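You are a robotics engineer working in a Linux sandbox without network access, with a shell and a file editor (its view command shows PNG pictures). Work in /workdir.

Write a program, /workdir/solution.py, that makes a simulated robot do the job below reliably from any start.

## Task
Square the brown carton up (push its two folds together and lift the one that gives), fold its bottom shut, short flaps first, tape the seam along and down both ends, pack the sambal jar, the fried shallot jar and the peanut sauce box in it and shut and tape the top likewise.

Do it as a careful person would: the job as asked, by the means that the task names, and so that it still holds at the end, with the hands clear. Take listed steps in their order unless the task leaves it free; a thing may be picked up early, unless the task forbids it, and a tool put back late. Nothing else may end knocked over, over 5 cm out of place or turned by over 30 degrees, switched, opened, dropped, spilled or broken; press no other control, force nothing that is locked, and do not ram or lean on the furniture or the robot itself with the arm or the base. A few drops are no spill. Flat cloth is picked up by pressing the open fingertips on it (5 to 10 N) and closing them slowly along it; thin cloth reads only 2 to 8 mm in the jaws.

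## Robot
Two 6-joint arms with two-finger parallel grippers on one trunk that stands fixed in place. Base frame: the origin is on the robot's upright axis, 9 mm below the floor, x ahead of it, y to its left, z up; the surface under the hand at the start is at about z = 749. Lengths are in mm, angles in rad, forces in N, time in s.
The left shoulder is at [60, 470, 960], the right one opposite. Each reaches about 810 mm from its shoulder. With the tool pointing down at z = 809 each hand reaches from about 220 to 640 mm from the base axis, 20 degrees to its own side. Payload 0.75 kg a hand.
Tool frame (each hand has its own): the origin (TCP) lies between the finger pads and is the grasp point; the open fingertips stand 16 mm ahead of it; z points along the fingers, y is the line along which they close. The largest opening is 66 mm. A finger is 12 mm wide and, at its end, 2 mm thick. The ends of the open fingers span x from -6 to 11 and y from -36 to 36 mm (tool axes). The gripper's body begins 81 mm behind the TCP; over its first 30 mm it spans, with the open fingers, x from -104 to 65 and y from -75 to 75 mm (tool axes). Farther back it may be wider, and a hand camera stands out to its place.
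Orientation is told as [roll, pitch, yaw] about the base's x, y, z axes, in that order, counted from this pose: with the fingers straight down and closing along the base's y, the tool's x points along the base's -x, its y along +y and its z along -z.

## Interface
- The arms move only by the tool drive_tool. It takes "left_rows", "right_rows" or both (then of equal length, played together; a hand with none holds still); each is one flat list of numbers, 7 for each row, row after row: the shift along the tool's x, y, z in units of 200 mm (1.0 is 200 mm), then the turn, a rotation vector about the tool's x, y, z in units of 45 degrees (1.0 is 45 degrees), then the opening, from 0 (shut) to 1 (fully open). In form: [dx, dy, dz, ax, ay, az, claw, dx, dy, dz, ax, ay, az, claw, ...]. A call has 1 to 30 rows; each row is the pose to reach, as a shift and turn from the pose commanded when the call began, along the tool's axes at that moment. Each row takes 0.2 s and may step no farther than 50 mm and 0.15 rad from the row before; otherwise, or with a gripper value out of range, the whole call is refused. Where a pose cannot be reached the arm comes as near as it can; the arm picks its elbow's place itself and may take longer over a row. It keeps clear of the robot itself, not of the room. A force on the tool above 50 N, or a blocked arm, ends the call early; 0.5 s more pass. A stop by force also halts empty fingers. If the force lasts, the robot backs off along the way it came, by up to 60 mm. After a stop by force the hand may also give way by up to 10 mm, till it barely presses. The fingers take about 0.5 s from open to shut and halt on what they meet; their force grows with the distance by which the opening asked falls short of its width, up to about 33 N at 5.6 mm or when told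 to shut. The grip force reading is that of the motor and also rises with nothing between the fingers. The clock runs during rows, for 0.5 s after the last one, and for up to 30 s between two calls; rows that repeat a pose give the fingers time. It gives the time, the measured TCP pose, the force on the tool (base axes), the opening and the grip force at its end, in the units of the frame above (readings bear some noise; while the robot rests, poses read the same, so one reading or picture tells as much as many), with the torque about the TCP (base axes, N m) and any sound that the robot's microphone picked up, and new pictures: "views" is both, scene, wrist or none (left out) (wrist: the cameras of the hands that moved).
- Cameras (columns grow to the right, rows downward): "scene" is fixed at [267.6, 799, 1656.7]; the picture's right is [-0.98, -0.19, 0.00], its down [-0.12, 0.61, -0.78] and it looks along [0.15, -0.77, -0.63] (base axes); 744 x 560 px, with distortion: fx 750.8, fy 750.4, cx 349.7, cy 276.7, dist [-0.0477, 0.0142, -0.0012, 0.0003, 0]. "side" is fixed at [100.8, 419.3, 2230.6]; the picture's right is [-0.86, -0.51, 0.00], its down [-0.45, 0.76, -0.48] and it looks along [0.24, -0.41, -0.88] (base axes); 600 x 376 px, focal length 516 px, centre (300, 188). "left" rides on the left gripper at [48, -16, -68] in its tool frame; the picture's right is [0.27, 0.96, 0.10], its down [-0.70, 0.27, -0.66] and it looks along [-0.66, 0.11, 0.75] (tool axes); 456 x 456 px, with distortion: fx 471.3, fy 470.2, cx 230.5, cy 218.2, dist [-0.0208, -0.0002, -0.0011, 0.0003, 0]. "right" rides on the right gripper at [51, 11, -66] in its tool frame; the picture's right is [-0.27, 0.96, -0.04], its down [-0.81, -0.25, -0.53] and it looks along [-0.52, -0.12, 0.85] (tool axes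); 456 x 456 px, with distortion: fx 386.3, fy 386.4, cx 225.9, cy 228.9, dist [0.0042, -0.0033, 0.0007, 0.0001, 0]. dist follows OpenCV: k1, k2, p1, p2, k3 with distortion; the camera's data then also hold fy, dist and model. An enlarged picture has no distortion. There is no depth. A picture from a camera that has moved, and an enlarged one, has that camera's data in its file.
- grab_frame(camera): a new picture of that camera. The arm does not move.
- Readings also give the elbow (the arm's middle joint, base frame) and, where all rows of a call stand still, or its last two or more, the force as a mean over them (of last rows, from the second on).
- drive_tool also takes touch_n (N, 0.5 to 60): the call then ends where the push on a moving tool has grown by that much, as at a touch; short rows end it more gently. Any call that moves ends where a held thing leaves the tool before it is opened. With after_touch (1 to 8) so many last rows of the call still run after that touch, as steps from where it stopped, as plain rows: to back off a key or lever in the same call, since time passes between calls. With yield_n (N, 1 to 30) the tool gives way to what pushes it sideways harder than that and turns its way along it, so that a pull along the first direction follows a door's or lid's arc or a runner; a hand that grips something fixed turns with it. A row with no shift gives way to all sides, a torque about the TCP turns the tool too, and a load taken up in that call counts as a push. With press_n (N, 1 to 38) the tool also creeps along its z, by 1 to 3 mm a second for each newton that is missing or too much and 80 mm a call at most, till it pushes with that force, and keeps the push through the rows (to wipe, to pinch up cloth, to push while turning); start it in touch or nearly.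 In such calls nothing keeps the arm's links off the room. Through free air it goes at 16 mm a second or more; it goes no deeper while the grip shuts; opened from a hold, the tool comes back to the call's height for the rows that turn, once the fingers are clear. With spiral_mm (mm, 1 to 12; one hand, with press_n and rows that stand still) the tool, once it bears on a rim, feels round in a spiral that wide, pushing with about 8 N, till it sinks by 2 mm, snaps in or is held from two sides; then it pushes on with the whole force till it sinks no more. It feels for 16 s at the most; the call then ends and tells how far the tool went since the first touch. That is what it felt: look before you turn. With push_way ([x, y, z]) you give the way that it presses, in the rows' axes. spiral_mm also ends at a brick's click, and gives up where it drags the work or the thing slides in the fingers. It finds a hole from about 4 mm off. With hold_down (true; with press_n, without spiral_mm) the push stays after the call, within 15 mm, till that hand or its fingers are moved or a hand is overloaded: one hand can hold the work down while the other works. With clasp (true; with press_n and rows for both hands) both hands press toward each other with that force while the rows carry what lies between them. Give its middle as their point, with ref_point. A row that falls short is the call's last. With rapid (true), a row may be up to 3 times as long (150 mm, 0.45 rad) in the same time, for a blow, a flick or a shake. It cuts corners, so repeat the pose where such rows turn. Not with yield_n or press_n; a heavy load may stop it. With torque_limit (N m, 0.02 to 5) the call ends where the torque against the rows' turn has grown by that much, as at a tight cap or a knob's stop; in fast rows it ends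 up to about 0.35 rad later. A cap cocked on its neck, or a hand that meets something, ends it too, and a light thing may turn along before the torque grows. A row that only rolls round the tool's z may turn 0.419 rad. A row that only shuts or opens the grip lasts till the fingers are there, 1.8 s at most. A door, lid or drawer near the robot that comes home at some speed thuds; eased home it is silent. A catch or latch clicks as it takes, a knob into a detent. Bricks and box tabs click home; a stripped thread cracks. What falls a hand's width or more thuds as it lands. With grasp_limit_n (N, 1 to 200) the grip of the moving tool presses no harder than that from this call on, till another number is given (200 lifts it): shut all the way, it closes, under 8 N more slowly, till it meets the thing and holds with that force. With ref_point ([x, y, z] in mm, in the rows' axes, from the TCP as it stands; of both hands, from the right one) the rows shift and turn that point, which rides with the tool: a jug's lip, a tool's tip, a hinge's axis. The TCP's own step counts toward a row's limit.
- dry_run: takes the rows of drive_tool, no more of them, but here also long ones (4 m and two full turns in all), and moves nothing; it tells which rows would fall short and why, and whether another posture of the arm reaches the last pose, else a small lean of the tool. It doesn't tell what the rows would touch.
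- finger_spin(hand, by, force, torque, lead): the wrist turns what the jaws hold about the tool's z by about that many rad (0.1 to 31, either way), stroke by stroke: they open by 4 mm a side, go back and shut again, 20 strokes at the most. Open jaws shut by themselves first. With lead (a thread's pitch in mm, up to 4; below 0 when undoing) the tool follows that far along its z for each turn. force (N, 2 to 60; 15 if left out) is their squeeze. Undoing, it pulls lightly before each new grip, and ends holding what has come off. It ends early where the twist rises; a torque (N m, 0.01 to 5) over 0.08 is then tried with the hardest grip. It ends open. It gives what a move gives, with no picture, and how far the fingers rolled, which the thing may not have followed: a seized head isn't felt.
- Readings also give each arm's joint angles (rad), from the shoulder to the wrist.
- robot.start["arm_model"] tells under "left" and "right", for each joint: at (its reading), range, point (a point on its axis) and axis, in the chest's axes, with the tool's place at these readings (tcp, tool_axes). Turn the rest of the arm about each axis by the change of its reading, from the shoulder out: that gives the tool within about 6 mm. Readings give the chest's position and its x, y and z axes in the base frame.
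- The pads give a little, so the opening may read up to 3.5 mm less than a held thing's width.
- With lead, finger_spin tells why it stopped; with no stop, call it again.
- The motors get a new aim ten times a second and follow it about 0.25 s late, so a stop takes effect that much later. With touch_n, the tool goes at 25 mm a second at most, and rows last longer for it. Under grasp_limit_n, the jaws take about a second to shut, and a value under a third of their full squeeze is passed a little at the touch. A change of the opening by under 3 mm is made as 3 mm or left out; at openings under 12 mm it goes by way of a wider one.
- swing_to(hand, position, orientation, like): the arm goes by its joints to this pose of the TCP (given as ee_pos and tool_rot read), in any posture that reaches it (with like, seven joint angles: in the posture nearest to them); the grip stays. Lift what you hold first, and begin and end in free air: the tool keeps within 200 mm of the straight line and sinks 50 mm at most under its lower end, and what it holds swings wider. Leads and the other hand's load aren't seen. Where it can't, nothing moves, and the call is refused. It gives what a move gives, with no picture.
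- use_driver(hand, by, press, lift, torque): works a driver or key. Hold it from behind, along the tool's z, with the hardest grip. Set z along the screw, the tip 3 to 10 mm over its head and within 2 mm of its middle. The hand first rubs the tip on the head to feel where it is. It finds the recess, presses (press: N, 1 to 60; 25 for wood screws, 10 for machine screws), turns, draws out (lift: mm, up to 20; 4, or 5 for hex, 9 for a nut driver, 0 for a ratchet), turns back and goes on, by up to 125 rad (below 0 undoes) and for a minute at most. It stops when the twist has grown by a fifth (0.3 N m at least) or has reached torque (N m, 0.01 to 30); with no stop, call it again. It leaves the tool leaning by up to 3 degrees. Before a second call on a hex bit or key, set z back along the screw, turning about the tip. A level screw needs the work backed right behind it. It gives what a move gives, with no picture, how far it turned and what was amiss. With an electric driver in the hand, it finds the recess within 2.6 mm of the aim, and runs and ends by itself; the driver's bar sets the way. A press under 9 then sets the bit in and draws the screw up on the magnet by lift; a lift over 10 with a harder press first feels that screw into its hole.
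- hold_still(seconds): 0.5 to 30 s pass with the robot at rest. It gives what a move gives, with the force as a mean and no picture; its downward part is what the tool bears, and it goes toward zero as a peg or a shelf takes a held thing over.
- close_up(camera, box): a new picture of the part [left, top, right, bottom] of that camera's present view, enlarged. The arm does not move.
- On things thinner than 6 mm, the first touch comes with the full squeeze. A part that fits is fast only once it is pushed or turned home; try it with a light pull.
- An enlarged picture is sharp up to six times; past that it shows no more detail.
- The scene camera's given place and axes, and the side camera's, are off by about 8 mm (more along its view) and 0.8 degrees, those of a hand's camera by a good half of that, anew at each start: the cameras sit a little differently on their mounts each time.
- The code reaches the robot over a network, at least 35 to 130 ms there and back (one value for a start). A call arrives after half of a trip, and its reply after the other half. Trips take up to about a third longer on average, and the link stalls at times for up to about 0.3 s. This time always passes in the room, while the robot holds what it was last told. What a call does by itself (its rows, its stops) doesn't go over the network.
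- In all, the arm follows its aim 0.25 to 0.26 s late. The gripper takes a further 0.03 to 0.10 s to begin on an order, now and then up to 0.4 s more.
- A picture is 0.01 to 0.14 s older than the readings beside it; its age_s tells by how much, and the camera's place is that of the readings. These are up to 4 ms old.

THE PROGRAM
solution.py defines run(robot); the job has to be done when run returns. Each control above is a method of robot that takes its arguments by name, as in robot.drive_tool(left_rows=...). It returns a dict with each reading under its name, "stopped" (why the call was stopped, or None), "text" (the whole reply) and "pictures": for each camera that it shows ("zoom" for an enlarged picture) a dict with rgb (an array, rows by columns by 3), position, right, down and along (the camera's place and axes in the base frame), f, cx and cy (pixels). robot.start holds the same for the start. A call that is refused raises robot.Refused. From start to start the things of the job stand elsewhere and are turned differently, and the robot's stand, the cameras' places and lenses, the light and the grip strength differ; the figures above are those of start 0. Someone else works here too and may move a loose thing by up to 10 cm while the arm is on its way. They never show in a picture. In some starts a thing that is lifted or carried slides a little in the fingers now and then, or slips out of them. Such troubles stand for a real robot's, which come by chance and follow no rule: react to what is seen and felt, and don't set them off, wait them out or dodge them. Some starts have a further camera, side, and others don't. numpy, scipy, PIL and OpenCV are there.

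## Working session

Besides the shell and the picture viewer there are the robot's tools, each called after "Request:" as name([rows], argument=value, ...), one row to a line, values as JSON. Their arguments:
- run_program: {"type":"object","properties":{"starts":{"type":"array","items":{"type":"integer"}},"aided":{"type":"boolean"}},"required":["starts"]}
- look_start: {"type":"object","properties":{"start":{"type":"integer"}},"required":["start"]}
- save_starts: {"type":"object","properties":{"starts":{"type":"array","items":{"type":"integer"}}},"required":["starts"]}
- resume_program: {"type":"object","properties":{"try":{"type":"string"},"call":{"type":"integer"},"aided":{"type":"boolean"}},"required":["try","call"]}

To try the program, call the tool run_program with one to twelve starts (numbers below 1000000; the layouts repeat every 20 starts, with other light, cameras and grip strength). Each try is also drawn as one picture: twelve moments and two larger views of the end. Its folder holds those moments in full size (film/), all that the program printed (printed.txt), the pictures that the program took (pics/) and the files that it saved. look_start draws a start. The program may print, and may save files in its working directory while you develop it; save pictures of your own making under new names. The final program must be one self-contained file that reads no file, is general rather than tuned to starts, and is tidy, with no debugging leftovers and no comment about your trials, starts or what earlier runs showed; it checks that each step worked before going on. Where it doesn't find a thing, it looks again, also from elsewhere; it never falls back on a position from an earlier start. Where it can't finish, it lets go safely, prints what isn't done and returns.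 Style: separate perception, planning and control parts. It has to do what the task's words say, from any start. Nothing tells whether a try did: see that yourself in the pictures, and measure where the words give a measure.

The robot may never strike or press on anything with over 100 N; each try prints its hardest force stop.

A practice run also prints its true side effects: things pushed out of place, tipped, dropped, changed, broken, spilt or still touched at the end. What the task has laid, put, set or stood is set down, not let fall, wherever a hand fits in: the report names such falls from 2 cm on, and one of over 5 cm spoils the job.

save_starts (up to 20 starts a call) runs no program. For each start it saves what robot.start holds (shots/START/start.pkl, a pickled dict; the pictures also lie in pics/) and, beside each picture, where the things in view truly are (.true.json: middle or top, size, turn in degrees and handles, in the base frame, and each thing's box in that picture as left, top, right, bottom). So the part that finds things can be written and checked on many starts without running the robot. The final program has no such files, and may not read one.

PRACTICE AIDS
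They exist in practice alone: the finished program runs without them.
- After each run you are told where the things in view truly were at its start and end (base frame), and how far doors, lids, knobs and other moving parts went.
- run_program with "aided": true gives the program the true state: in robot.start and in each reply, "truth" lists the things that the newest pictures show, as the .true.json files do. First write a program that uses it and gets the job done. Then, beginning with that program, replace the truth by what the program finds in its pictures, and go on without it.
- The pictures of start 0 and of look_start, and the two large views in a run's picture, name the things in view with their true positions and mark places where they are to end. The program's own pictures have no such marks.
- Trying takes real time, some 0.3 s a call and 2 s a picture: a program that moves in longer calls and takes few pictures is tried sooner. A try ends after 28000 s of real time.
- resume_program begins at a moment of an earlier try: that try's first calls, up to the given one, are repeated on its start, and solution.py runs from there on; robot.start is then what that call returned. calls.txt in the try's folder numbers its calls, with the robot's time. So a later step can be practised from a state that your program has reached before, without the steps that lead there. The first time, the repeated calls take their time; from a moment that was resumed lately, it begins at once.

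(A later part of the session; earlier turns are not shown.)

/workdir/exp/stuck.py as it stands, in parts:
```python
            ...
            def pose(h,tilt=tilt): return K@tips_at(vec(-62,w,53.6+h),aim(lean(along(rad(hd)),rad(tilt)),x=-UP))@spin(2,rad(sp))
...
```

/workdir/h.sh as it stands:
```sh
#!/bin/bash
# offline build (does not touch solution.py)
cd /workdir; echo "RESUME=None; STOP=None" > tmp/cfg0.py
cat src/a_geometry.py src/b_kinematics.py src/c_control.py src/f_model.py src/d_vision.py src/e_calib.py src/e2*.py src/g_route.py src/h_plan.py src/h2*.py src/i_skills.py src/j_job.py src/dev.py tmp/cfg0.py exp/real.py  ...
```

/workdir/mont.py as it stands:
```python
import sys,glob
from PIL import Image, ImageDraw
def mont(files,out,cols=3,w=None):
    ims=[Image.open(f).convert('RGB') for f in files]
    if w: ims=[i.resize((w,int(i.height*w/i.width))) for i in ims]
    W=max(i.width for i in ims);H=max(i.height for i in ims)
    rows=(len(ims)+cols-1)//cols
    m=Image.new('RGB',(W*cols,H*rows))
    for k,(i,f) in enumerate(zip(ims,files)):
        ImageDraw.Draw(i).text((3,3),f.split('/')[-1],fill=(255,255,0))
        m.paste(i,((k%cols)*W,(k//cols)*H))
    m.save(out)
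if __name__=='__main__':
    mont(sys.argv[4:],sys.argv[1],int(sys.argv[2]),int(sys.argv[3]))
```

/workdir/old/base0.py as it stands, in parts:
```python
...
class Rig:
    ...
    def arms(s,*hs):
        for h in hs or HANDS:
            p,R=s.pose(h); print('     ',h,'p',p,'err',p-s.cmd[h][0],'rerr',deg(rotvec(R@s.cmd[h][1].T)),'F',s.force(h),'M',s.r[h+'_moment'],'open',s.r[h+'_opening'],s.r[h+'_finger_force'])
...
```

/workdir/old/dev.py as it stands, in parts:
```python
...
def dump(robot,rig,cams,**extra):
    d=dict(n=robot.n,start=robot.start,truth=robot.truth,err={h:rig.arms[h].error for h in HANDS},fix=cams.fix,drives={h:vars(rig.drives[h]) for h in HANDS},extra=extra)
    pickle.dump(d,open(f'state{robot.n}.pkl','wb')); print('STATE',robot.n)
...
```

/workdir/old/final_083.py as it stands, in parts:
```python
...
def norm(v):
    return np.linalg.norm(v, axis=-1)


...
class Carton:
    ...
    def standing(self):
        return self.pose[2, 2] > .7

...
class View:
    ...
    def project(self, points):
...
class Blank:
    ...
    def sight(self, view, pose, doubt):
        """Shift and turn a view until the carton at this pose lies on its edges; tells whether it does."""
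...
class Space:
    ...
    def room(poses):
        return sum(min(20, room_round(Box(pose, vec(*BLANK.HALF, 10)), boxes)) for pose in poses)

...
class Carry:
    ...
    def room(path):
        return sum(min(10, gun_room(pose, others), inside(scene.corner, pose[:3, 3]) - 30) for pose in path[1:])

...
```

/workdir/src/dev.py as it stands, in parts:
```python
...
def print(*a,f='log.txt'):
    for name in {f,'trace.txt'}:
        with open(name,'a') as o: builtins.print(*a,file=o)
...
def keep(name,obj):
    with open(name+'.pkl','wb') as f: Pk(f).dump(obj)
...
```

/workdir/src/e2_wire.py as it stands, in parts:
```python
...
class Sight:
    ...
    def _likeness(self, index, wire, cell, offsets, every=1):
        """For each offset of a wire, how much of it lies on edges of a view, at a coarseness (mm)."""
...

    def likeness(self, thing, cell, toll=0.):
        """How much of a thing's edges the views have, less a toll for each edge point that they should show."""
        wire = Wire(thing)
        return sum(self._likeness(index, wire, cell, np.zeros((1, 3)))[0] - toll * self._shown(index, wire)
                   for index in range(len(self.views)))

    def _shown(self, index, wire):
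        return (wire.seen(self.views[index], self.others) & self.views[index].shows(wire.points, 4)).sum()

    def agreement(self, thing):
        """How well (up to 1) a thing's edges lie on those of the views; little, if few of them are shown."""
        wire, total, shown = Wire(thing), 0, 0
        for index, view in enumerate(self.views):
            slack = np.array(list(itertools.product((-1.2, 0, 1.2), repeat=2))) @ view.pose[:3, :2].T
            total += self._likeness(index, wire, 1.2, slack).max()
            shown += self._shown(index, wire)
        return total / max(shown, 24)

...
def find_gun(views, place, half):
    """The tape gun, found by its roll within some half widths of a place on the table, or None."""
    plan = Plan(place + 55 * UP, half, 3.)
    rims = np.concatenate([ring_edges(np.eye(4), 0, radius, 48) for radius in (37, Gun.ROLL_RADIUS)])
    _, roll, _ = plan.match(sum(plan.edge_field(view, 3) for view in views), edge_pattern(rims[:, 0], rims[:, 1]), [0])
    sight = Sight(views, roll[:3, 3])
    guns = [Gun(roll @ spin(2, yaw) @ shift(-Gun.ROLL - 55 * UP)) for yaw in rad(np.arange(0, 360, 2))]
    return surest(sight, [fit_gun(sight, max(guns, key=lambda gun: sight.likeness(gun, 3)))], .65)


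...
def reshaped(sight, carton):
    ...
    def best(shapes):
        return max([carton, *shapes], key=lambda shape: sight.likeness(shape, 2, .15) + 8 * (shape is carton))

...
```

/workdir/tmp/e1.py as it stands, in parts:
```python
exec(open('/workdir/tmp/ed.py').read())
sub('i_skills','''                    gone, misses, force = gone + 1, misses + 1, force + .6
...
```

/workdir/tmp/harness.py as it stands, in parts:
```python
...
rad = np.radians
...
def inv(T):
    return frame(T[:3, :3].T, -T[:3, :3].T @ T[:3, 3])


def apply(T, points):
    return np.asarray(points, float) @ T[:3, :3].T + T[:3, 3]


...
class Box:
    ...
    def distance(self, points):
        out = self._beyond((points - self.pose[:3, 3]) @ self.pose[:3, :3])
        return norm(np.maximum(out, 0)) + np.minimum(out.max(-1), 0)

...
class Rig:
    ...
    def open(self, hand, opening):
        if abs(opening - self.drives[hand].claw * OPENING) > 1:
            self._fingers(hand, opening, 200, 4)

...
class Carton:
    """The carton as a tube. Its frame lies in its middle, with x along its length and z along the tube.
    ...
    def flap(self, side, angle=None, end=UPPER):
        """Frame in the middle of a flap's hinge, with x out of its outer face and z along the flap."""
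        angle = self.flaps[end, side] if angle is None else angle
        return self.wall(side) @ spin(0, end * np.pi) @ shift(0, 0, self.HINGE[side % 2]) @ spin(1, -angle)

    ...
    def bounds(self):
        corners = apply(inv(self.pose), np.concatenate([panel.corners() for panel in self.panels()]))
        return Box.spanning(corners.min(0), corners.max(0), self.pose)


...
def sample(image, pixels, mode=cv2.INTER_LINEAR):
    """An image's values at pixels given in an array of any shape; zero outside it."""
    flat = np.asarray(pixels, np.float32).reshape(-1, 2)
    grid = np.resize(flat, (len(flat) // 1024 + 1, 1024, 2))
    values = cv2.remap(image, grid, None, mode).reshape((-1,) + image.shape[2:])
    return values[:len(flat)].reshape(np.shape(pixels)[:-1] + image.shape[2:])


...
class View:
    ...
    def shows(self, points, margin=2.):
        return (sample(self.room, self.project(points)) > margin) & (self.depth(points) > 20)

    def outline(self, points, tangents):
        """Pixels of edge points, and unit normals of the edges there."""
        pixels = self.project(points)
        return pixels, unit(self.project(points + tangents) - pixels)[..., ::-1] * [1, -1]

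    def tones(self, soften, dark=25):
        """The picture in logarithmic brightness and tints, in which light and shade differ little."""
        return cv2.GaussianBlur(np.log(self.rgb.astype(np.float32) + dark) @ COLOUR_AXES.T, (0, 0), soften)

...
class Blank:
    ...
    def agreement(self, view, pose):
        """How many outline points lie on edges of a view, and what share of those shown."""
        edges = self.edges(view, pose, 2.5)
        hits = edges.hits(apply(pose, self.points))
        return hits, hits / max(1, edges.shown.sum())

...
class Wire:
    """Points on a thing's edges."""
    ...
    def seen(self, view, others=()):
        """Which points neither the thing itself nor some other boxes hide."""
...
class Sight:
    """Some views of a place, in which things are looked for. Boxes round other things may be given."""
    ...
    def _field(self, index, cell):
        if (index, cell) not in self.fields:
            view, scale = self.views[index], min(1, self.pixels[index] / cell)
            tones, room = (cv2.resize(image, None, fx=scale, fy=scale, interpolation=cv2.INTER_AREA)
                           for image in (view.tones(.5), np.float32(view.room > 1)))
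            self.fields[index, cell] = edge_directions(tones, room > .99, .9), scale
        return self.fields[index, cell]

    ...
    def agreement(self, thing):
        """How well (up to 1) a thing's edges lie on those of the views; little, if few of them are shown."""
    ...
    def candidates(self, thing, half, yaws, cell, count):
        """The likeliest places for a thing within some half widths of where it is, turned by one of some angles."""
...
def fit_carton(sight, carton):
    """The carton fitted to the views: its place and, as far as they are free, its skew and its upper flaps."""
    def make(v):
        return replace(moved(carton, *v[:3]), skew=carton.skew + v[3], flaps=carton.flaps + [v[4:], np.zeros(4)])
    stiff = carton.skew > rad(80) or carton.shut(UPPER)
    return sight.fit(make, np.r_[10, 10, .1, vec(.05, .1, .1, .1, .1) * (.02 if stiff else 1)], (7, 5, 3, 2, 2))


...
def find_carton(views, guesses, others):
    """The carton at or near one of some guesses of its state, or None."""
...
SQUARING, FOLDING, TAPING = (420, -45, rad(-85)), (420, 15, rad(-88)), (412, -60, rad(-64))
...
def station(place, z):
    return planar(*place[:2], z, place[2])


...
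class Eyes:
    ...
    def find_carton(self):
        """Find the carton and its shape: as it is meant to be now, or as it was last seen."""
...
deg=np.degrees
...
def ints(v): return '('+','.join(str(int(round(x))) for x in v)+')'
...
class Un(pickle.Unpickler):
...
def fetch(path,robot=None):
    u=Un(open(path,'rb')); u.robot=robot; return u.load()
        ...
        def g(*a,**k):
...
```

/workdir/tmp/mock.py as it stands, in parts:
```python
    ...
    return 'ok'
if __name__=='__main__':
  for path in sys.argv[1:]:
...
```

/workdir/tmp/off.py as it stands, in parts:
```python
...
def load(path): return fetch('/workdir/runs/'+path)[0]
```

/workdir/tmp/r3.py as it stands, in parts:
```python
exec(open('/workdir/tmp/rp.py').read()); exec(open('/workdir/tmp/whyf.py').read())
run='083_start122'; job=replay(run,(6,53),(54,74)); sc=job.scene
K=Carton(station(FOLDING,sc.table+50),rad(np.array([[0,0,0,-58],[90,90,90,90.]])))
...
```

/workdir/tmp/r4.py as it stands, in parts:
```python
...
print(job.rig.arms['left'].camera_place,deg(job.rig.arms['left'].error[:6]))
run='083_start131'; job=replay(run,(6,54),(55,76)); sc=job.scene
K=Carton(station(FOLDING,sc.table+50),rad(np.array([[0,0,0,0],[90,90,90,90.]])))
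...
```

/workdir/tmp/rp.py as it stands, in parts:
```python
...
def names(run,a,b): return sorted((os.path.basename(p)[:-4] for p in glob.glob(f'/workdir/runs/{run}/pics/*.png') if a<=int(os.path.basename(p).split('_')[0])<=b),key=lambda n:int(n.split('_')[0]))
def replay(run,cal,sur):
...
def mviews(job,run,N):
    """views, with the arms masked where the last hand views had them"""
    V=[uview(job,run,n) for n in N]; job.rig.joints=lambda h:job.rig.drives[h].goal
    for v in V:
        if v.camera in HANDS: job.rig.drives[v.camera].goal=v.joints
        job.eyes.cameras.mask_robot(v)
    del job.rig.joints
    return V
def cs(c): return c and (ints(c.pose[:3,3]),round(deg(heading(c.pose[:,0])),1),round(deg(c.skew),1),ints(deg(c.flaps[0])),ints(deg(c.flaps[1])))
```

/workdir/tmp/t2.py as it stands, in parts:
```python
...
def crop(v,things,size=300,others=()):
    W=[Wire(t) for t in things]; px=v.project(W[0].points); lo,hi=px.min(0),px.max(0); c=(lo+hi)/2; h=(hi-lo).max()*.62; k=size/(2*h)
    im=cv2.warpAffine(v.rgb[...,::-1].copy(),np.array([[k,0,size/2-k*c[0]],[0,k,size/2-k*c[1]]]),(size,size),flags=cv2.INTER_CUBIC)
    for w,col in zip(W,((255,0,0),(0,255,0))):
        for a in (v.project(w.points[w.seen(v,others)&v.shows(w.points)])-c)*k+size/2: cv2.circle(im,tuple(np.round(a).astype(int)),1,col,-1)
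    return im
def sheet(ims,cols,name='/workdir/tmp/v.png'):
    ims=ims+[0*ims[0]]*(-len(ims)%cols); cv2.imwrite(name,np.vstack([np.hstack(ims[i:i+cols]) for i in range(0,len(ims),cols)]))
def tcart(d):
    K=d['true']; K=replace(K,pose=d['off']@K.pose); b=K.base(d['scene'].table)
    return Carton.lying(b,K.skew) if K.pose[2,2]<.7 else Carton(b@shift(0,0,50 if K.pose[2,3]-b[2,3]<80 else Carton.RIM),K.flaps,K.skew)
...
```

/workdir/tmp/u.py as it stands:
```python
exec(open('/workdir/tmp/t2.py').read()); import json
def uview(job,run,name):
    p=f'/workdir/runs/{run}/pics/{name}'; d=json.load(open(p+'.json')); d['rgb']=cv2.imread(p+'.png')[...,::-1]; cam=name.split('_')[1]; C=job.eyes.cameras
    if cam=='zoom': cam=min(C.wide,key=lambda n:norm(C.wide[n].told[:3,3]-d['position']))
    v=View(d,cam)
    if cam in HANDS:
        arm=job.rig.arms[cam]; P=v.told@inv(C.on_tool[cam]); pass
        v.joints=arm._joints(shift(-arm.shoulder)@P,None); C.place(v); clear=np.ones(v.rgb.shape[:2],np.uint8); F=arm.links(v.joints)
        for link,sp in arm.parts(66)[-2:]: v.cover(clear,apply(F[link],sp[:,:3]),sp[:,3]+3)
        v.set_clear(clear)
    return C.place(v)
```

View /workdir/tmp/v.png

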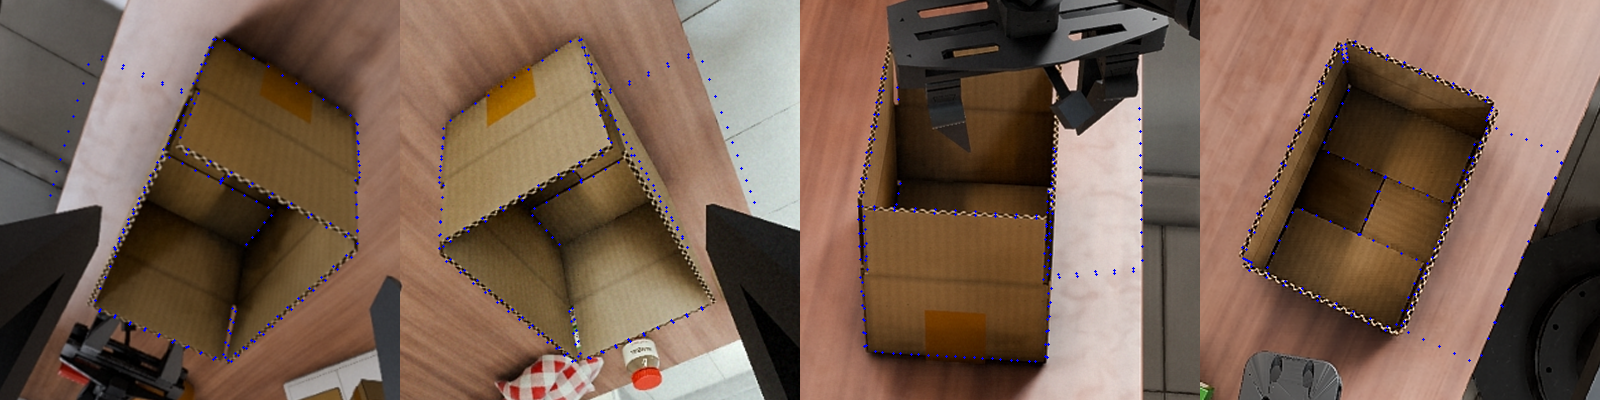

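```bash
cd /workdir
mkdir -p tmp/flaps; for r in 070 071 075 078 079 080 082; do echo -n "$r:$(ls runs/${r}_*/see*_carton.pkl 2>/dev/null | wc -l) "; done; df -h /workdir | tail -1; nproc; grep -n "def keep" -A14 src/dev.py | cut -c1-220
cat > tmp/r5.py <<'E'
exec(open('/workdir/tmp/rp.py').read())
for run,cal,first,last,near in (('083_start122',53,463,802,-61),('083_start131',54,463,881,-2)):
    job=replay(run,(6,cal),(cal+1,cal+22)); sc=job.scene; N=names(run,first,last); num=[int(n.split('_')[0]) for n in N]
    K=Carton(station(FOLDING,sc.table+50),rad(np.array([[0,0,0,near],[90,90,90,90.]])))
    for i in range(len(N)-2):
        if 'left' in N[i] and 'right' in N[i+1] and num[i+1]>num[i]+1:
            G=N[i:i+3]+[n for n in N[i+3:i+4] if 'zoom' in n]; V=mviews(job,run,G); S=Sight(V,K.bounds().pose[:3,3])
            c=fit_carton(S,S.candidates(S.candidates(K,(40,40),rad(np.arange(-8,9,2)),4,1)[0],(6,6),rad([-1.5,0,1.5]),2,1)[0])
            f=find_carton(V,[c,c],[]); print(G[0],cs(c)[0],cs(c)[3],'->',f and cs(f)[3])
            os.chdir('/workdir/tmp/flaps'); keep(f'{run}_{num[i]}',dict(views=V,fit=c,others=[]))
E
python3 tmp/r5.py 2>&1 | tail -50 | paste - - | cut -c1-200
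```

```text
070:150 071:168 075:139 078:3 079:2 080:190 082:2 /dev/vda        252G   20G   62G  25% /
2
81:def keep(name,obj):
82-    with open(name+'.pkl','wb') as f: Pk(f).dump(obj)
83-def fetch(path,robot=None):
84-    u=Un(open(path,'rb')); u.robot=robot; return u.load()
85-GOODS=('fried shallot jar','sambal jar','peanut sauce box')
86-def things(tap):
87-    return ' '.join(f"{n.split()[-2][:4]}{ints(t['centre'])}t{t['tilt']}" for n,t in tap.truth.items() if n in GOODS+('red tape gun',))
88-def _vget(s): return {k:v for k,v in vars(s).items() if k not in('colour','room','cache')}|{'clear':np.packbits(s.room>0,1)}
89-def _vset(s,d):
90-    clear=np.unpackbits(d.pop('clear'),1)[:,:d['rgb'].shape[1]]; T=d['told']
91-    View.__init__(s,dict(rgb=d['rgb'],f=1,cx=1,cy=1,right=T[:3,0],down=T[:3,1],along=T[:3,2],position=T[:3,3]),d['camera']); vars(s).update(d); s.set_clear(clear)
92-View.__getstate__=_vget; View.__setstate__=_vset
463_left (421,16,786) (0,0,0,-61) -> (0,0,0,-61)	472_left (421,16,786) (0,0,0,-61) -> (0,0,0,-61)
505_left (407,6,786) (0,0,0,-61) -> (0,54,0,-60)	516_left (407,6,786) (0,0,0,-61) -> (0,53,0,-60)
553_left (401,16,786) (0,0,0,-61) -> (0,0,0,-61)	563_left (401,16,786) (0,0,0,-61) -> (0,0,0,-61)
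602_left (427,26,786) (0,0,0,-61) -> (0,0,0,-61)	613_left (427,26,786) (0,0,0,-61) -> (0,0,0,-61)
649_left (408,6,786) (0,0,0,-61) -> (0,0,0,-61)	659_left (408,6,786) (0,0,0,-61) -> (0,0,0,-61)
696_left (401,15,786) (0,0,0,-61) -> (0,0,0,-61)	706_left (401,15,786) (0,0,0,-61) -> (0,0,0,-61)
746_left (428,26,786) (0,0,0,-61) -> (0,0,0,-60)	756_left (428,26,786) (0,0,0,-61) -> (0,0,0,-61)
788_left (407,7,786) (0,0,0,-61) -> (0,0,0,-61)	798_left (407,7,786) (0,0,0,-61) -> (0,0,0,-61)
463_left (420,16,797) (0,1,0,-2) -> (0,1,0,-78)	497_left (420,16,797) (0,1,0,1) -> (0,1,0,2)
507_left (420,15,797) (0,1,0,2) -> (0,1,0,-77)	541_left (408,7,797) (0,1,0,2) -> (0,1,0,2)
553_left (408,7,797) (0,1,0,-1) -> (0,1,0,-50)	590_left (401,16,797) (0,1,0,-1) -> (0,1,0,2)
601_left (401,16,797) (0,1,0,-1) -> (0,1,0,2)	637_left (426,24,797) (0,1,0,-1) -> (0,1,0,2)
649_left (427,25,797) (0,1,0,-1) -> (0,1,0,-1)	680_left (407,7,797) (0,1,0,-1) -> (0,1,0,-50)
708_left (407,6,797) (0,1,0,-1) -> (0,1,0,-1)	746_left (400,2,797) (0,1,0,-1) -> (0,1,0,-1)
754_left (400,2,797) (0,1,0,-1) -> (0,1,0,-1)	765_left (400,2,797) (0,1,0,-1) -> (0,1,0,-1)
798_left (428,24,797) (0,1,0,-1) -> (0,1,0,-1)	810_left (428,24,797) (0,1,0,-1) -> (0,1,0,-1)
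840_left (407,9,797) (0,1,0,-1) -> (0,1,0,-49)	876_left (408,8,797) (0,1,0,-2) -> (0,1,0,-2)
```

```bash
cd /workdir && cat > tmp/r6.py <<'E'
exec(open('/workdir/tmp/rp.py').read())
ANG=np.arange(-90,91,5)
def case(p):
    d=fetch(p)
    if 'fit' in d: return d['views'],d['fit'],d['others']
    if d['true'] is None or d['true'].pose[2,2]<.7: return None
    K=tcart(d); O=d['more'][1]; S=Sight(d['views'],K.bounds().pose[:3,3],O)
    c=fit_carton(S,S.candidates(K,(8,8),rad([-1.5,0,1.5]),2,1)[0])
    if S.agreement(c)<.35 or np.abs(c.flaps-K.flaps).max()>rad(8): return None
    return d['views'],c,O
def feats(V,c,O):
    S=Sight(V,c.bounds().pose[:3,3],O); out=np.zeros((4,len(ANG)+1,3,6)); E=[]
    for i,v in enumerate(V):
        sc=min(1,S.pixels[i]/1.2); t=cv2.resize(v.tones(.5),None,fx=sc,fy=sc,interpolation=cv2.INTER_AREA)[...,0]
        gx,gy=cv2.Sobel(t,-1,1,0)/4,cv2.Sobel(t,-1,0,1)/4
        a,b,cc=(cv2.GaussianBlur(m,(0,0),1.5) for m in (gx*gx,gy*gy,gx*gy)); lam=(a+b)/2-np.sqrt(((a-b)/2)**2+cc*cc)
        E.append((np.clip((np.sqrt(np.maximum(lam,0))-.04)/.1,0,1).astype(np.float32),sc))
    for side in range(4):
        for k,a in enumerate([*rad(ANG),c.flaps[0,side]]):
            s=replace(c,flaps=np.where(np.outer([1,0],np.arange(4)==side),a,c.flaps)); w=Wire(s); F=s.flap(side); L=apply(inv(F),w.points)
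            own=w.solids[4+side].distance(w.points)<.01; tip=own&(L[:,2]>71)&(np.abs(w.tangents@F[:3,1])>.9); sd=own&(np.abs(w.tangents@F[:3,2])>.99)
            typ=np.where(tip,0,np.where(sd,1,2))
            for i,v in enumerate(V):
                m=w.seen(v,O)&v.shows(w.points,4)
                if not m.any(): continue
                px,n=v.outline(w.points[m],w.tangents[m]); x,y=n.T; f=[]
                for cell in (2,3.5):
                    D,sc=S._field(i,cell); f.append((sample(D,(px+.5)*sc-.5)*np.c_[x*x-y*y,2*x*y]).sum(1))
                e=sample(E[i][0],(px+.5)*E[i][1]-.5)
                np.add.at(out[side,k],typ[m],np.c_[f[0],f[1],np.maximum(*f),e,np.maximum(f[0],e),np.ones(m.sum())])
    return out
if __name__=='__main__' and len(sys.argv)>1:
    P=sorted(glob.glob('/workdir/tmp/flaps/083*.pkl'))+sorted(p for r in('080','075','071') for p in glob.glob(f'/workdir/runs/{r}_*/see*_carton.pkl')); R={}
    for p in P[int(sys.argv[1])::2]:
        try: x=case(p)
        except Exception as e: print(p,repr(e)); continue
        if x: R[p]=(deg(x[1].flaps[0]),feats(*x))
    pickle.dump(R,open(f'/workdir/tmp/flaps/F{sys.argv[1]}.pk','wb')); print(len(R))
E
time (for i in 0 1; do OMP_NUM_THREADS=1 timeout 560 python3 tmp/r6.py $i 2>&1 | tail -3 & done; wait)
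```

```text
real	9m20.017s
user	18m11.694s
sys	0m2.388s
```

```bash
cd /workdir && sed -i "s#        if x: R\[p\]=(deg(x\[1\].flaps\[0\]),feats(\*x))#        if x: R[p]=(deg(x[1].flaps[0]),feats(*x),x[1]); pickle.dump({k:v[:2] for k,v in R.items()},open(f'/workdir/tmp/flaps/F{sys.argv[1]}.pk','wb'))#; s#^    pickle.dump(R,open.*#    keep(f'/workdir/tmp/flaps/fits{sys.argv[1]}',{k:v[2] for k,v in R.items()}); print(len(R))#" tmp/r6.py
for i in 0 1; do OMP_NUM_THREADS=1 nohup python3 tmp/r6.py $i > tmp/flaps/log$i 2>&1 & done
cat > tmp/r7.py <<'E'
import pickle,numpy as np
R={}
for i in (0,1): R.update(pickle.load(open(f'/workdir/tmp/flaps/F{i}.pk','rb')))
ANG=np.arange(-90,91,5); T=np.array([t for t,_ in R.values()]); F=np.array([f for _,f in R.values()]); P=list(R); print(len(P))
kind=np.where(T.min(1)>80,2,np.where(T[:,0]>60,1,0))
def ev(name,W,show=False):
    s=(F*W).sum((3,4)); d=np.abs(ANG-T[...,None])
    wrong=np.where(d>15,s[...,:-1],-1e9); m=s[...,-1]-wrong.max(-1); g=np.where(d<=5,s[...,:-1],-1e9).max(-1)-wrong.max(-1); out=name.ljust(22)
    for k in range(3):
        for sl in (slice(1,4,2),slice(0,4,2)):
            x=m[kind==k][:,sl]; out+=f' | {np.min(x):4.0f} {np.percentile(x,3):4.0f} {np.median(x):4.0f} n{(x<0).sum():2d} g{(g[kind==k][:,sl]<0).sum():2d}'
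    print(out)
    if show:
        for i in np.argsort(m.min(1))[:show]: j=m[i].argmin(); print('   ',P[i][-34:],T[i].round(),j,round(m[i,j]),ANG[wrong[i,j].argmax()])
def w(tip,side,other): return np.array([tip,side,other],float)
A=[1,0,0,0,0,-.15]
if __name__=='__main__':
    print(np.bincount(kind),'open long/short | folded long/short | shut long/short')
    ev('now',w(A,A,A),6)
    ev('cell3.5',w(*[[0,1,0,0,0,-.15]]*3)); ev('max',w(*[[0,0,1,0,0,-.15]]*3)); ev('max .3',w(*[[0,0,1,0,0,-.3]]*3))
    ev('side x2.5',w(A,np.multiply(A,2.5),A)); ev('toll 0',w(*[[1,0,0,0,0,0]]*3)); ev('toll .3',w(*[[1,0,0,0,0,-.3]]*3))
    ev('tip tex max',w([0,0,0,0,1,-.15],A,A)); ev('tip tex add',w([1,0,0,1,0,-.15],A,A)); ev('all tex add',w(*[[1,0,0,1,0,-.15]]*3)); ev('all tex add.3',w(*[[1,0,0,1,0,-.3]]*3)); ev('all tex max.3',w(*[[0,0,0,0,1,-.3]]*3))
E
sleep 560; python3 tmp/r7.py
```

```text
327
[176  93  58] open long/short | folded long/short | shut long/short
now                    |  -25   -6   36 n28 g26 |   -6    3   25 n 6 g 6 |   26   44   74 n 0 g 0 |    3    5   16 n 0 g 0 |  -25   -8   75 n 8 g 8 |  -81  -51   89 n 8 g 8
    uns/075_start108/see737_carton.pkl [90. 90. 90. 90.] 2 -81 -45
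    uns/075_start108/see799_carton.pkl [90. 90. 90. 90.] 2 -55 -90
    uns/075_start108/see933_carton.pkl [90. 90. 90. 90.] 2 -52 -35
    uns/075_start108/see864_carton.pkl [90. 90. 90. 90.] 2 -50 -90
    dir/tmp/flaps/083_start131_463.pkl [-0.  1. -0. -2.] 3 -25 -75
    dir/tmp/flaps/083_start131_840.pkl [-0.  1. -0. -1.] 3 -22 -50
cell3.5                |  -25   -5   36 n22 g20 |   -5    7   28 n 3 g 3 |   22   38   63 n 0 g 0 |   -3    3   12 n 1 g 1 |  -34  -11   72 n 8 g 8 |  -69  -41   88 n 8 g 8
max                    |  -31  -10   35 n30 g31 |   -8    4   26 n 8 g 8 |   25   41   69 n 0 g 0 |   -3    3   12 n 1 g 1 |  -36  -18   73 n 8 g 8 |  -86  -58   85 n 8 g 8
max .3                 |  -12    4   43 n 5 g 7 |    2   14   32 n 0 g 0 |   26   42   66 n 0 g 0 |    3    7   17 n 0 g 0 |  -37  -18   76 n 8 g 8 |  -71  -45   94 n 8 g 8
side x2.5              |    8   15   70 n 0 g 0 |  -10    5   42 n 6 g 6 |   36   61  107 n 0 g 0 |   -6    0   13 n 6 g 8 |  -18    1   85 n 4 g 3 |  -78  -48   84 n 8 g 8
toll 0                 |  -43  -19   25 n51 g54 |  -17   -6   18 n28 g28 |   24   42   77 n 0 g 0 |   -5    0   10 n 4 g 4 |  -24  -11   70 n 8 g 8 |  -97  -65   80 n 8 g 8
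toll .3                |   -7    5   43 n 2 g 2 |    5   12   31 n 0 g 0 |   25   42   71 n 0 g 0 |    5   10   20 n 0 g 0 |  -26  -10   78 n 5 g 6 |  -65  -38   98 n 8 g 8
tip tex max            |   -8    6   52 n 3 g 1 |   -1    7   32 n 1 g 1 |   27   47   73 n 0 g 0 |    0    4   13 n 0 g 1 |  -33  -14   71 n 8 g 8 |  -82  -53   84 n 8 g 8
tip tex add            |   17   42  102 n 0 g 0 |   25   34   62 n 0 g 0 |   56   84  130 n 0 g 0 |    5    7   21 n 0 g 0 |  -38  -13   74 n 8 g 8 |  -83  -53   89 n 8 g 8
all tex add            |  -50   15   96 n10 g 7 |   16   30   61 n 0 g 0 |   52   84  132 n 0 g 0 |    3    7   21 n 0 g 0 |  -43  -17   77 n 8 g 8 | -119  -80   84 n 8 g 8
all tex add.3          |  -32   32  103 n 4 g 3 |   28   38   67 n 0 g 0 |   57   80  132 n 0 g 0 |    7   11   27 n 0 g 0 |  -44  -19   80 n 8 g 8 | -104  -69   95 n 8 g 8
all tex max.3          |  -21    7   54 n 5 g 5 |    4   15   36 n 0 g 0 |   29   47   68 n 0 g 0 |    3    6   18 n 0 g 0 |  -30  -13   74 n 8 g 8 |  -81  -55   86 n 8 g 8
```

```bash
cd /workdir; cat tmp/flaps/log?; cat > tmp/r8.py <<'E'
__name__='x'; exec(open('/workdir/tmp/r7.py').read())
print([p[-28:] for p,k in zip(P,kind) if '075_start108' in p and k==2])
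ok=np.array([not('075_start108' in p and k==2) for p,k in zip(P,kind)]); T,F,kind=T[ok],F[ok],kind[ok]; P=[p for p,o in zip(P,ok) if o]
def a(t,k=1,e=0): return np.multiply([1,0,0,e,0,-t],k)
for t in (.15,.3,.4,.5): ev(f'toll {t}',w(a(t),a(t),a(t)))
for t in (.3,.4): ev(f'toll {t} side2',w(a(t),a(t,2),a(t)))
for t,e in ((.3,.6),(.3,1),(.4,.6),(.4,1),(.5,1)): ev(f'toll {t} tex {e}',w(a(t,1,e),a(t),a(t)),4*(t==.4 and e==1))
E
python3 tmp/r8.py; grep -n "carton" runs/075_start108/see.txt | tail -12
```

```text
398
['5_start108/see799_carton.pkl', '5_start108/see933_carton.pkl', '5_start108/see422_carton.pkl', '5_start108/see737_carton.pkl', '5_start108/see864_carton.pkl']
toll 0.15              |  -25   -5   36 n29 g28 |   -6    3   25 n 6 g 6 |   26   46   76 n 0 g 0 |    3    5   16 n 0 g 0 |  -17  -12   75 n 7 g 8 |  -47  -41   89 n12 g12
toll 0.3               |   -7    6   44 n 2 g 2 |    5   12   31 n 0 g 0 |   25   43   72 n 0 g 0 |    5   10   20 n 0 g 0 |   -9   -3   79 n 6 g 6 |  -36  -31   98 n12 g12
toll 0.4               |    5   13   47 n 0 g 1 |   12   18   34 n 0 g 0 |   23   42   71 n 0 g 0 |    5   12   23 n 0 g 0 |   -5    2   80 n 3 g 2 |  -28  -24  101 n12 g12
toll 0.5               |    9   17   46 n 0 g 0 |   16   20   36 n 0 g 0 |   20   36   67 n 0 g 0 |    5   14   25 n 0 g 0 |   -3    5   81 n 2 g 2 |  -21  -17  103 n12 g12
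toll 0.3 side2         |    7   19   64 n 0 g 0 |    4   15   42 n 0 g 0 |   33   57   95 n 0 g 0 |    5   11   22 n 0 g 0 |   -4    5   87 n 2 g 2 |  -35  -28   99 n12 g12
toll 0.4 side2         |    9   23   61 n 0 g 0 |   11   22   44 n 0 g 0 |   31   55   93 n 0 g 0 |    7   15   28 n 0 g 0 |    1   11   88 n 0 g 0 |  -23  -17  106 n12 g12
toll 0.3 tex 0.6       |   18   35   83 n 0 g 0 |   25   32   53 n 0 g 0 |   47   70  104 n 0 g 0 |    6   11   23 n 0 g 0 |  -10   -6   78 n11 g11 |  -36  -32   97 n12 g12
toll 0.3 tex 1         |   35   52  106 n 0 g 0 |   35   43   68 n 0 g 0 |   61   76  128 n 0 g 0 |    7   12   25 n 0 g 0 |  -11   -9   78 n11 g11 |  -37  -32   96 n12 g12
toll 0.4 tex 0.6       |   30   40   82 n 0 g 0 |   31   37   56 n 0 g 0 |   45   67  101 n 0 g 0 |    7   14   26 n 0 g 0 |   -6   -2   79 n 8 g 9 |  -29  -25  101 n12 g12
toll 0.4 tex 1         |   47   57  107 n 0 g 0 |   42   48   70 n 0 g 0 |   61   74  126 n 0 g 0 |    7   14   28 n 0 g 0 |   -9   -6   79 n10 g10 |  -29  -25  100 n12 g12
    uns/080_start106/see583_carton.pkl [90. 90. 90. 90.] 2 -29 -35
    uns/080_start106/see640_carton.pkl [90. 90. 90. 90.] 0 -29 65
    uns/080_start106/see399_carton.pkl [90. 90. 90. 90.] 2 -28 -35
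    uns/080_start106/see357_carton.pkl [90. 90. 90. 90.] 0 -23 70
toll 0.5 tex 1         |   48   59  108 n 0 g 0 |   42   52   72 n 0 g 0 |   58   70  121 n 0 g 0 |    7   16   31 n 0 g 0 |   -7   -4   81 n 7 g 7 |  -23  -17  102 n12 g12
29:  [422] find_carton lrci list 0.64 ['e(2,0,0) y-0 s-0 f(0,0,0,0)'] 6s
31:  [449] find_carton lrci list 0.59 ['e(1,0,0) y-0 s-0 f(0,0,0,0)'] 6s
33:  [482] find_carton lrci list 0.64 ['e(1,0,0) y0 s-0 f(0,0,0,0)'] 9s
39:  [521] find_carton lrci list 0.66 ['e(1,0,0) y0 s0 f(0,0,0,0)'] 6s
42:  [550] find_carton lrci list 0.66 ['e(1,0,0) y-0 s-0 f(0,0,0,0)'] 6s
45:  [583] find_carton lrci list 0.66 ['e(1,0,0) y-0 s0 f(0,0,0,0)'] 6s
47:  [643] find_carton lrci list 0.63 ['e(1,0,0) y0 s0 f(0,0,0,0)'] 6s
49:  [672] find_carton lrci list 0.63 ['e(2,0,0) y-0 s-0 f(0,0,1,0)'] 7s
53:  [737] find_carton lrci list 0.57 ['e(1,-1,0) y-1 s-0 f(-2,-10,0,2)'] 6s
58:  [799] find_carton lrci list 0.56 ['e(1,-1,0) y-0 s0 f(-1,-10,0,1)'] 6s
63:  [864] find_carton lrci list 0.51 ['e(1,-1,0) y-0 s0 f(-3,-10,-5,1)'] 6s
68:  [933] find_carton lrci list 0.56 ['e(1,-1,0) y-0 s0 f(-1,-10,2,1)'] 6s
```

```bash
cd /workdir && grep -n "carton" runs/080_start106/see.txt | tail -12; cat > tmp/r9.py <<'E'
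__name__='x'; exec(open('/workdir/tmp/r6.py').read())
ims=[]
for p in ('080_start106/see583_carton','075_start108/see737_carton'):
    V,c,O=case(f'/workdir/runs/{p}.pkl'); print(cs(c)); ims+=[crop(v,[c],380) for v in V][:4]
sheet(ims,4)
E
python3 tmp/r9.py
```

```text
10:  [140] find_carton lrci list 0.76 ['e(-2,2,0) y0 s-0 f(0,0,0,0)'] 3s
12:  [175] find_carton lri list 0.76 ['e(-1,0,0) y0 s0 f(3,0,0,2)'] 2s
14:  [201] find_carton lri list 0.64 ['e(-1,1,0) y0 s-0 f(0,0,0,0)'] 5s
16:  [253] find_carton lri list 0.67 ['e(-1,0,0) y0 s-0 f(-1,0,0,0)'] 5s
18:  [284] find_carton lrci list 0.67 ['e(-1,0,0) y0 s-0 f(1,0,0,0)'] 6s
22:  [357] find_carton lrci list 0.58 ['e(-2,1,0) y0 s0 f(-5,-17,-1,1)'] 7s
28:  [399] find_carton lrci list 0.59 ['e(-1,0,0) y0 s0 f(-14,1,-5,1)'] 7s
35:  [483] find_carton lrci list 0.53 ['e(-2,0,0) y0 s-0 f(-7,-17,-6,1)'] 7s
42:  [530] find_carton lrci list 0.51 ['e(-2,1,0) y0 s-0 f(-7,-20,-6,1)'] 7s
49:  [583] find_carton lrci list 0.54 ['e(-2,0,0) y0 s0 f(-14,-4,-7,1)'] 7s
57:  [640] find_carton lrci list 0.53 ['e(-1,-1,0) y0 s-0 f(-4,-18,-6,1)'] 6s
('(420,-70,849)', np.float64(-63.4), np.float64(0.2), '(90,90,90,90)', '(-1,0,0,0)')
('(410,-59,798)', np.float64(-64.3), np.float64(-0.0), '(90,90,90,90)', '(90,90,90,90)')
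```

View /workdir/tmp/v.png

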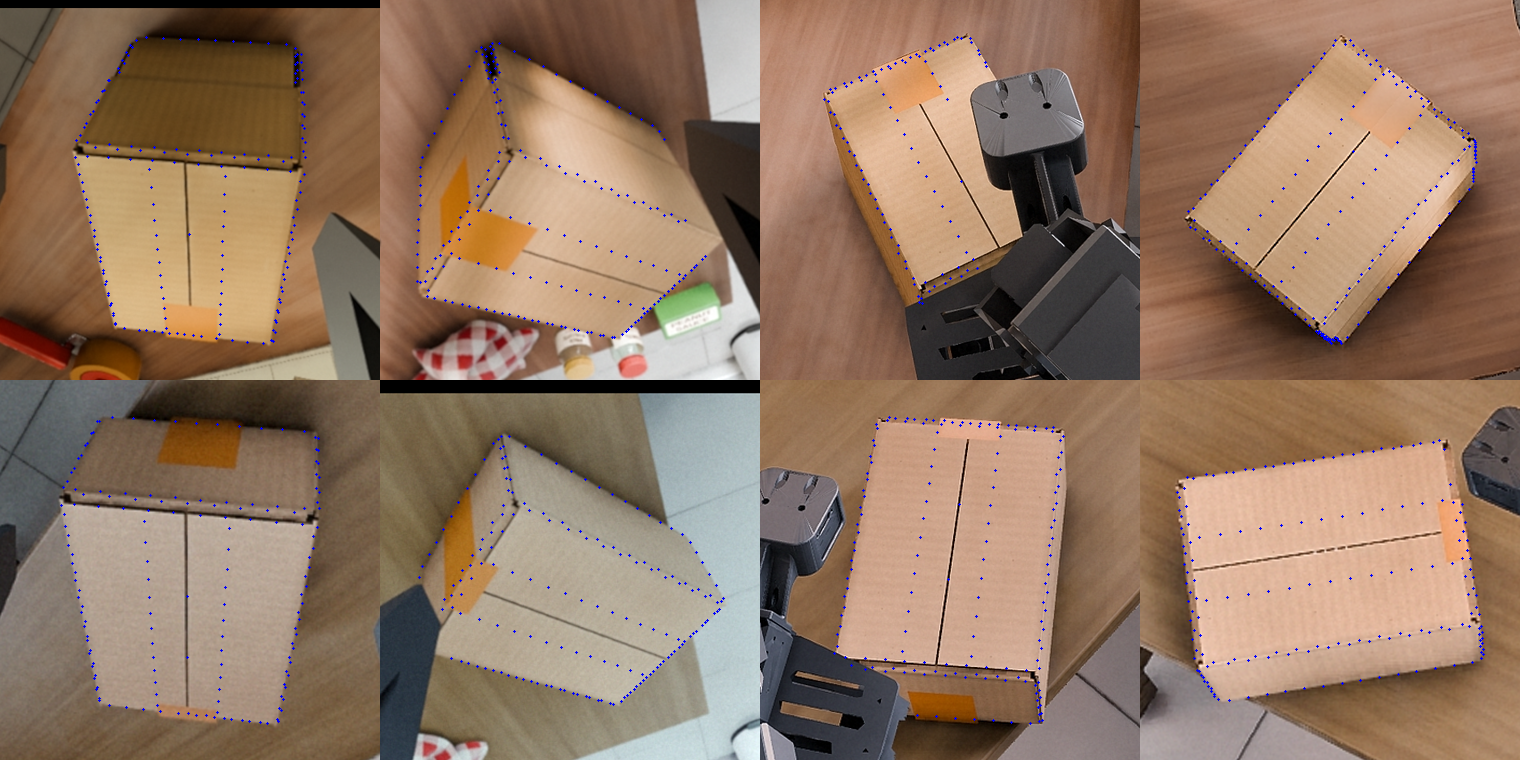

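```bash
cd /workdir && cat tmp/ed.py | head -20 && python3 - <<'E'
exec(open('tmp/ed.py').read())
import inspect
f='src/e2_wire.py' if 'src/' not in open('tmp/ed.py').read() else 'e2_wire.py'
s=open('/workdir/src/e2_wire.py').read()
def rep(a,b):
    global s
    assert s.count(a)==1,a
    s=s.replace(a,b)
rep('''    def likeness(self, thing, cell, toll=0.):
        """How much of a thing's edges the views have, less a toll for each edge point that they should show."""
        wire = Wire(thing)
        return sum(self._likeness(index, wire, cell, np.zeros((1, 3)))[0] - toll * self._shown(index, wire)
                   for index in range(len(self.views)))

    def _shown(self, index, wire):
        return (wire.seen(self.views[index], self.others) & self.views[index].shows(wire.points, 4)).sum()
''','''    def likeness(self, wire, cell):
        return sum(self._likeness(index, wire, cell, np.zeros((1, 3)))[0] for index in range(len(self.views)))

    def _shown(self, view, wire):
        return wire.seen(view, self.others) & view.shows(wire.points, 4)

    @functools.cached_property
    def fluting(self):
        """For each view, where it shows a fine pattern like that on the cut edge of corrugated board."""
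        maps = []
        for view, pixel in zip(self.views, self.pixels):
            scale = min(1, pixel / 1.2)
            corners = cv2.cornerMinEigenVal(cv2.resize(view.tones(.5)[..., 0], None, fx=scale, fy=scale, interpolation=cv2.INTER_AREA), 5)
            maps.append(cv2.resize(np.clip(10 * np.sqrt(np.abs(corners)) - .4, 0, 1), view.room.shape[::-1]))
        return maps

    def support(self, carton):
        """What speaks for a shape of the carton: its edges and its upper flaps' fluted rims, less a toll for all that should show."""
        wire = Wire(carton)
        rims = np.any([(flap.distance(wire.points) < .01) & ((wire.faces @ flap.pose[:3, 2]).max(1) > .9) for flap in wire.solids[4:8]], 0)
        total = self.likeness(wire, 2)
        for view, fluting in zip(self.views, self.fluting):
            total += (rims * sample(fluting, view.project(wire.points)) - .45) @ self._shown(view, wire)
        return total
''')
rep("shown += self._shown(index, wire)","shown += self._shown(view, wire).sum()")
rep("key=lambda gun: sight.likeness(gun, 3)","key=lambda gun: sight.likeness(Wire(gun), 3)")
rep("sight.likeness(shape, 2, .15) + 8","sight.support(shape) + 8")
open('/workdir/src/e2_wire.py','w').write(s)
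E
grep -n "likeness(" src/*.py | grep -v e2_wire; awk '{ if (length($0)>m) m=length($0) } END {print m}' old/final_083.py; ./h.sh
cat > tmp/r10.py <<'E'
__name__='x'; exec(open('/workdir/tmp/r6.py').read())
P=sorted(glob.glob('/workdir/tmp/flaps/083*.pkl'))+sorted(p for r in('080','075') for p in glob.glob(f'/workdir/runs/{r}_*/see*_carton.pkl'))
for p in P[int(sys.argv[1])::2]:
    d=fetch(p); t0=time.process_time()
    if 'fit' in d: K=d['fit']; c=find_carton(d['views'],[K,K],[])
    else: K=tcart(d); c=find_carton(d['views'],*d['more'])
    if c is None: print(p[-32:],'NONE',flush=True); continue
    print(p[-32:],'S' if K.standing() else 'L',round(norm((c.pose-K.pose)[:3,3]),1),round(abs(deg(c.skew-K.skew)),1),round(np.abs(deg(c.flaps[0]-K.flaps[0])).max(),1),ints(deg(K.flaps[0])),ints(deg(c.flaps[0])),round(deg(K.skew)),round(time.process_time()-t0),flush=True)
E
for i in 0 1; do OMP_NUM_THREADS=1 nohup python3 tmp/r10.py $i > tmp/flaps/reg$i 2>&1 & done
ls runs/083_start126/pics | grep png | sed 's/.png//' | sort -n | head -120 | tr '\n' ' '
```

```text
def sub(p,a,b,n=1):
    p='/workdir/src/'+p+'.py' if '/' not in p else p; s=open(p).read(); assert s.count(a)>=1,(p,a); open(p,'w').write(s.replace(a,b) if n==0 else s.replace(a,b,n))
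def cut(p,a,b,new):
    p='/workdir/src/'+p+'.py'; s=open(p).read(); i=s.index(a); j=s.index(b,i) if b else len(s); open(p,'w').write(s[:i]+new+s[j:])
138
000_left 000_right 000_scene 000_side 006_scene 007_side 008_zoom 009_zoom 012_left 013_zoom 015_left 017_left 020_left 024_left 026_left 028_left 034_right 036_right 037_zoom 040_right 042_right 046_right 049_right 051_right 054_zoom 055_zoom 059_scene 060_side 061_zoom 062_zoom 065_left 066_zoom 068_left 070_left 073_left 075_left 077_left 079_left 082_left 086_right 088_right 091_right 093_right 095_right 096_zoom 099_right 101_right 103_right 106_zoom 107_zoom 111_scene 112_side 113_zoom 114_zoom 116_left 117_zoom 119_left 122_left 124_left 128_left 130_left 132_left 134_left 136_left 141_right 143_right 144_zoom 147_right 150_right 152_right 154_right 157_right 159_right 161_right 163_zoom 164_zoom 168_scene 169_side 170_zoom 171_zoom 173_left 174_zoom 176_left 178_left 180_left 183_left 186_left 188_left 190_left 192_left 194_left 199_right 201_right 202_zoom 204_right 207_right 209_right 211_right 213_right 215_right 217_right 220_right 222_zoom 223_zoom 232_scene 233_side 234_zoom 235_zoom 237_left 238_zoom 240_left 242_left 244_left 248_left 250_left 252_left 256_right 258_right 259_zoom 261_right 
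```

```bash
cd /workdir && cat > tmp/r11.py <<'E'
exec(open('/workdir/tmp/rp.py').read())
run='083_start126'
for cal in ((6,55),(59,107)): job=replay(run,cal,None); print(cs(job.scene.carton),[deg(a.error[:6]).round(1) for a in job.rig.arms.values()],job.eyes.cameras.fix)
E
python3 tmp/r11.py | sed "s/_zoom', '/ /g; s/', '\(left\|right\)'//g; s/[(')]//g; s/\.0,/,/g; s/True/T/g; s/False/FALSE/g"; P=runs/083_start126/pics; python3 mont.py tmp/v.png 3 520 $P/008_zoom.png $P/009_zoom.png $P/013_zoom.png $P/054_zoom.png $P/055_zoom.png $P/037_zoom.png
```

```text
[008 scene, T, [147, 0.65], 009 side, T, [225, 1.0], 012_left, T, [225, 1.0], 013 side, T, [225, 1.0], 015_left, T, [172, 1.0], 017_left, T, [225, 1.0], 020_left, T, [143, 1.0], 024_left, T, [138, 1.0], 026_left, T, [139, 1.0], 028_left, T, [160, 1.0], 034_right, T, [183, 0.93], 036_right, T, [96, 0.99], 037 scene, T, [188, 0.84], 040_right, T, [139, 1.0], 042_right, T, [67, 0.8], 046_right, T, [91, 1.0], 049_right, T, [132, 0.97], 051_right, T, [141, 0.84], 054 scene, T, [145, 0.64], 055 side, T, [225, 1.0]]
424,-302,804, np.float64-120, np.float6488, 0,0,0,0, 0,0,0,0 [array[ 1.7, -0.2, -0.1, -4.1,  0.6, -0.8], array[-1.5, -0.2, -0.2,  5.3, -1.1, -0. ]] {scene: array[-2.4, -3.9,  1.6, -0. , -0. , -0. ], side: array[-1.8, -0.2,  2.4,  0. ,  0. , -0. ]}
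[061 scene, T, [151, 0.67], 062 side, T, [225, 1.0], 065_left, T, [159, 0.99], 066 side, T, [225, 1.0], 068_left, T, [163, 0.99], 070_left, T, [122, 1.0], 073_left, T, [176, 1.0], 075_left, T, [169, 1.0], 077_left, T, [131, 1.0], 079_left, T, [170, 1.0], 082_left, T, [148, 1.0], 086_right, T, [111, 0.91], 088_right, T, [175, 0.8], 091_right, T, [118, 0.85], 093_right, T, [118, 0.98], 095_right, T, [125, 1.0], 096 scene, T, [215, 0.96], 099_right, T, [121, 0.95], 101_right, T, [119, 1.0], 103_right, T, [174, 0.83], 106 scene, T, [151, 0.67], 107 side, T, [225, 1.0]]
423,-300,805, np.float64-119.9, np.float6488, 0,0,0,0, 0,0,0,0 [array[ 1.5, -0.1,  0. , -4. ,  0.7, -1. ], array[-1.1, -0.2, -0.1,  5.3, -1.1, -0. ]] {scene: array[-2.4, -4.6,  1.7, -0. , -0. , -0. ], side: array[-3.3,  0.8,  1.6,  0. ,  0. , -0. ]}
```

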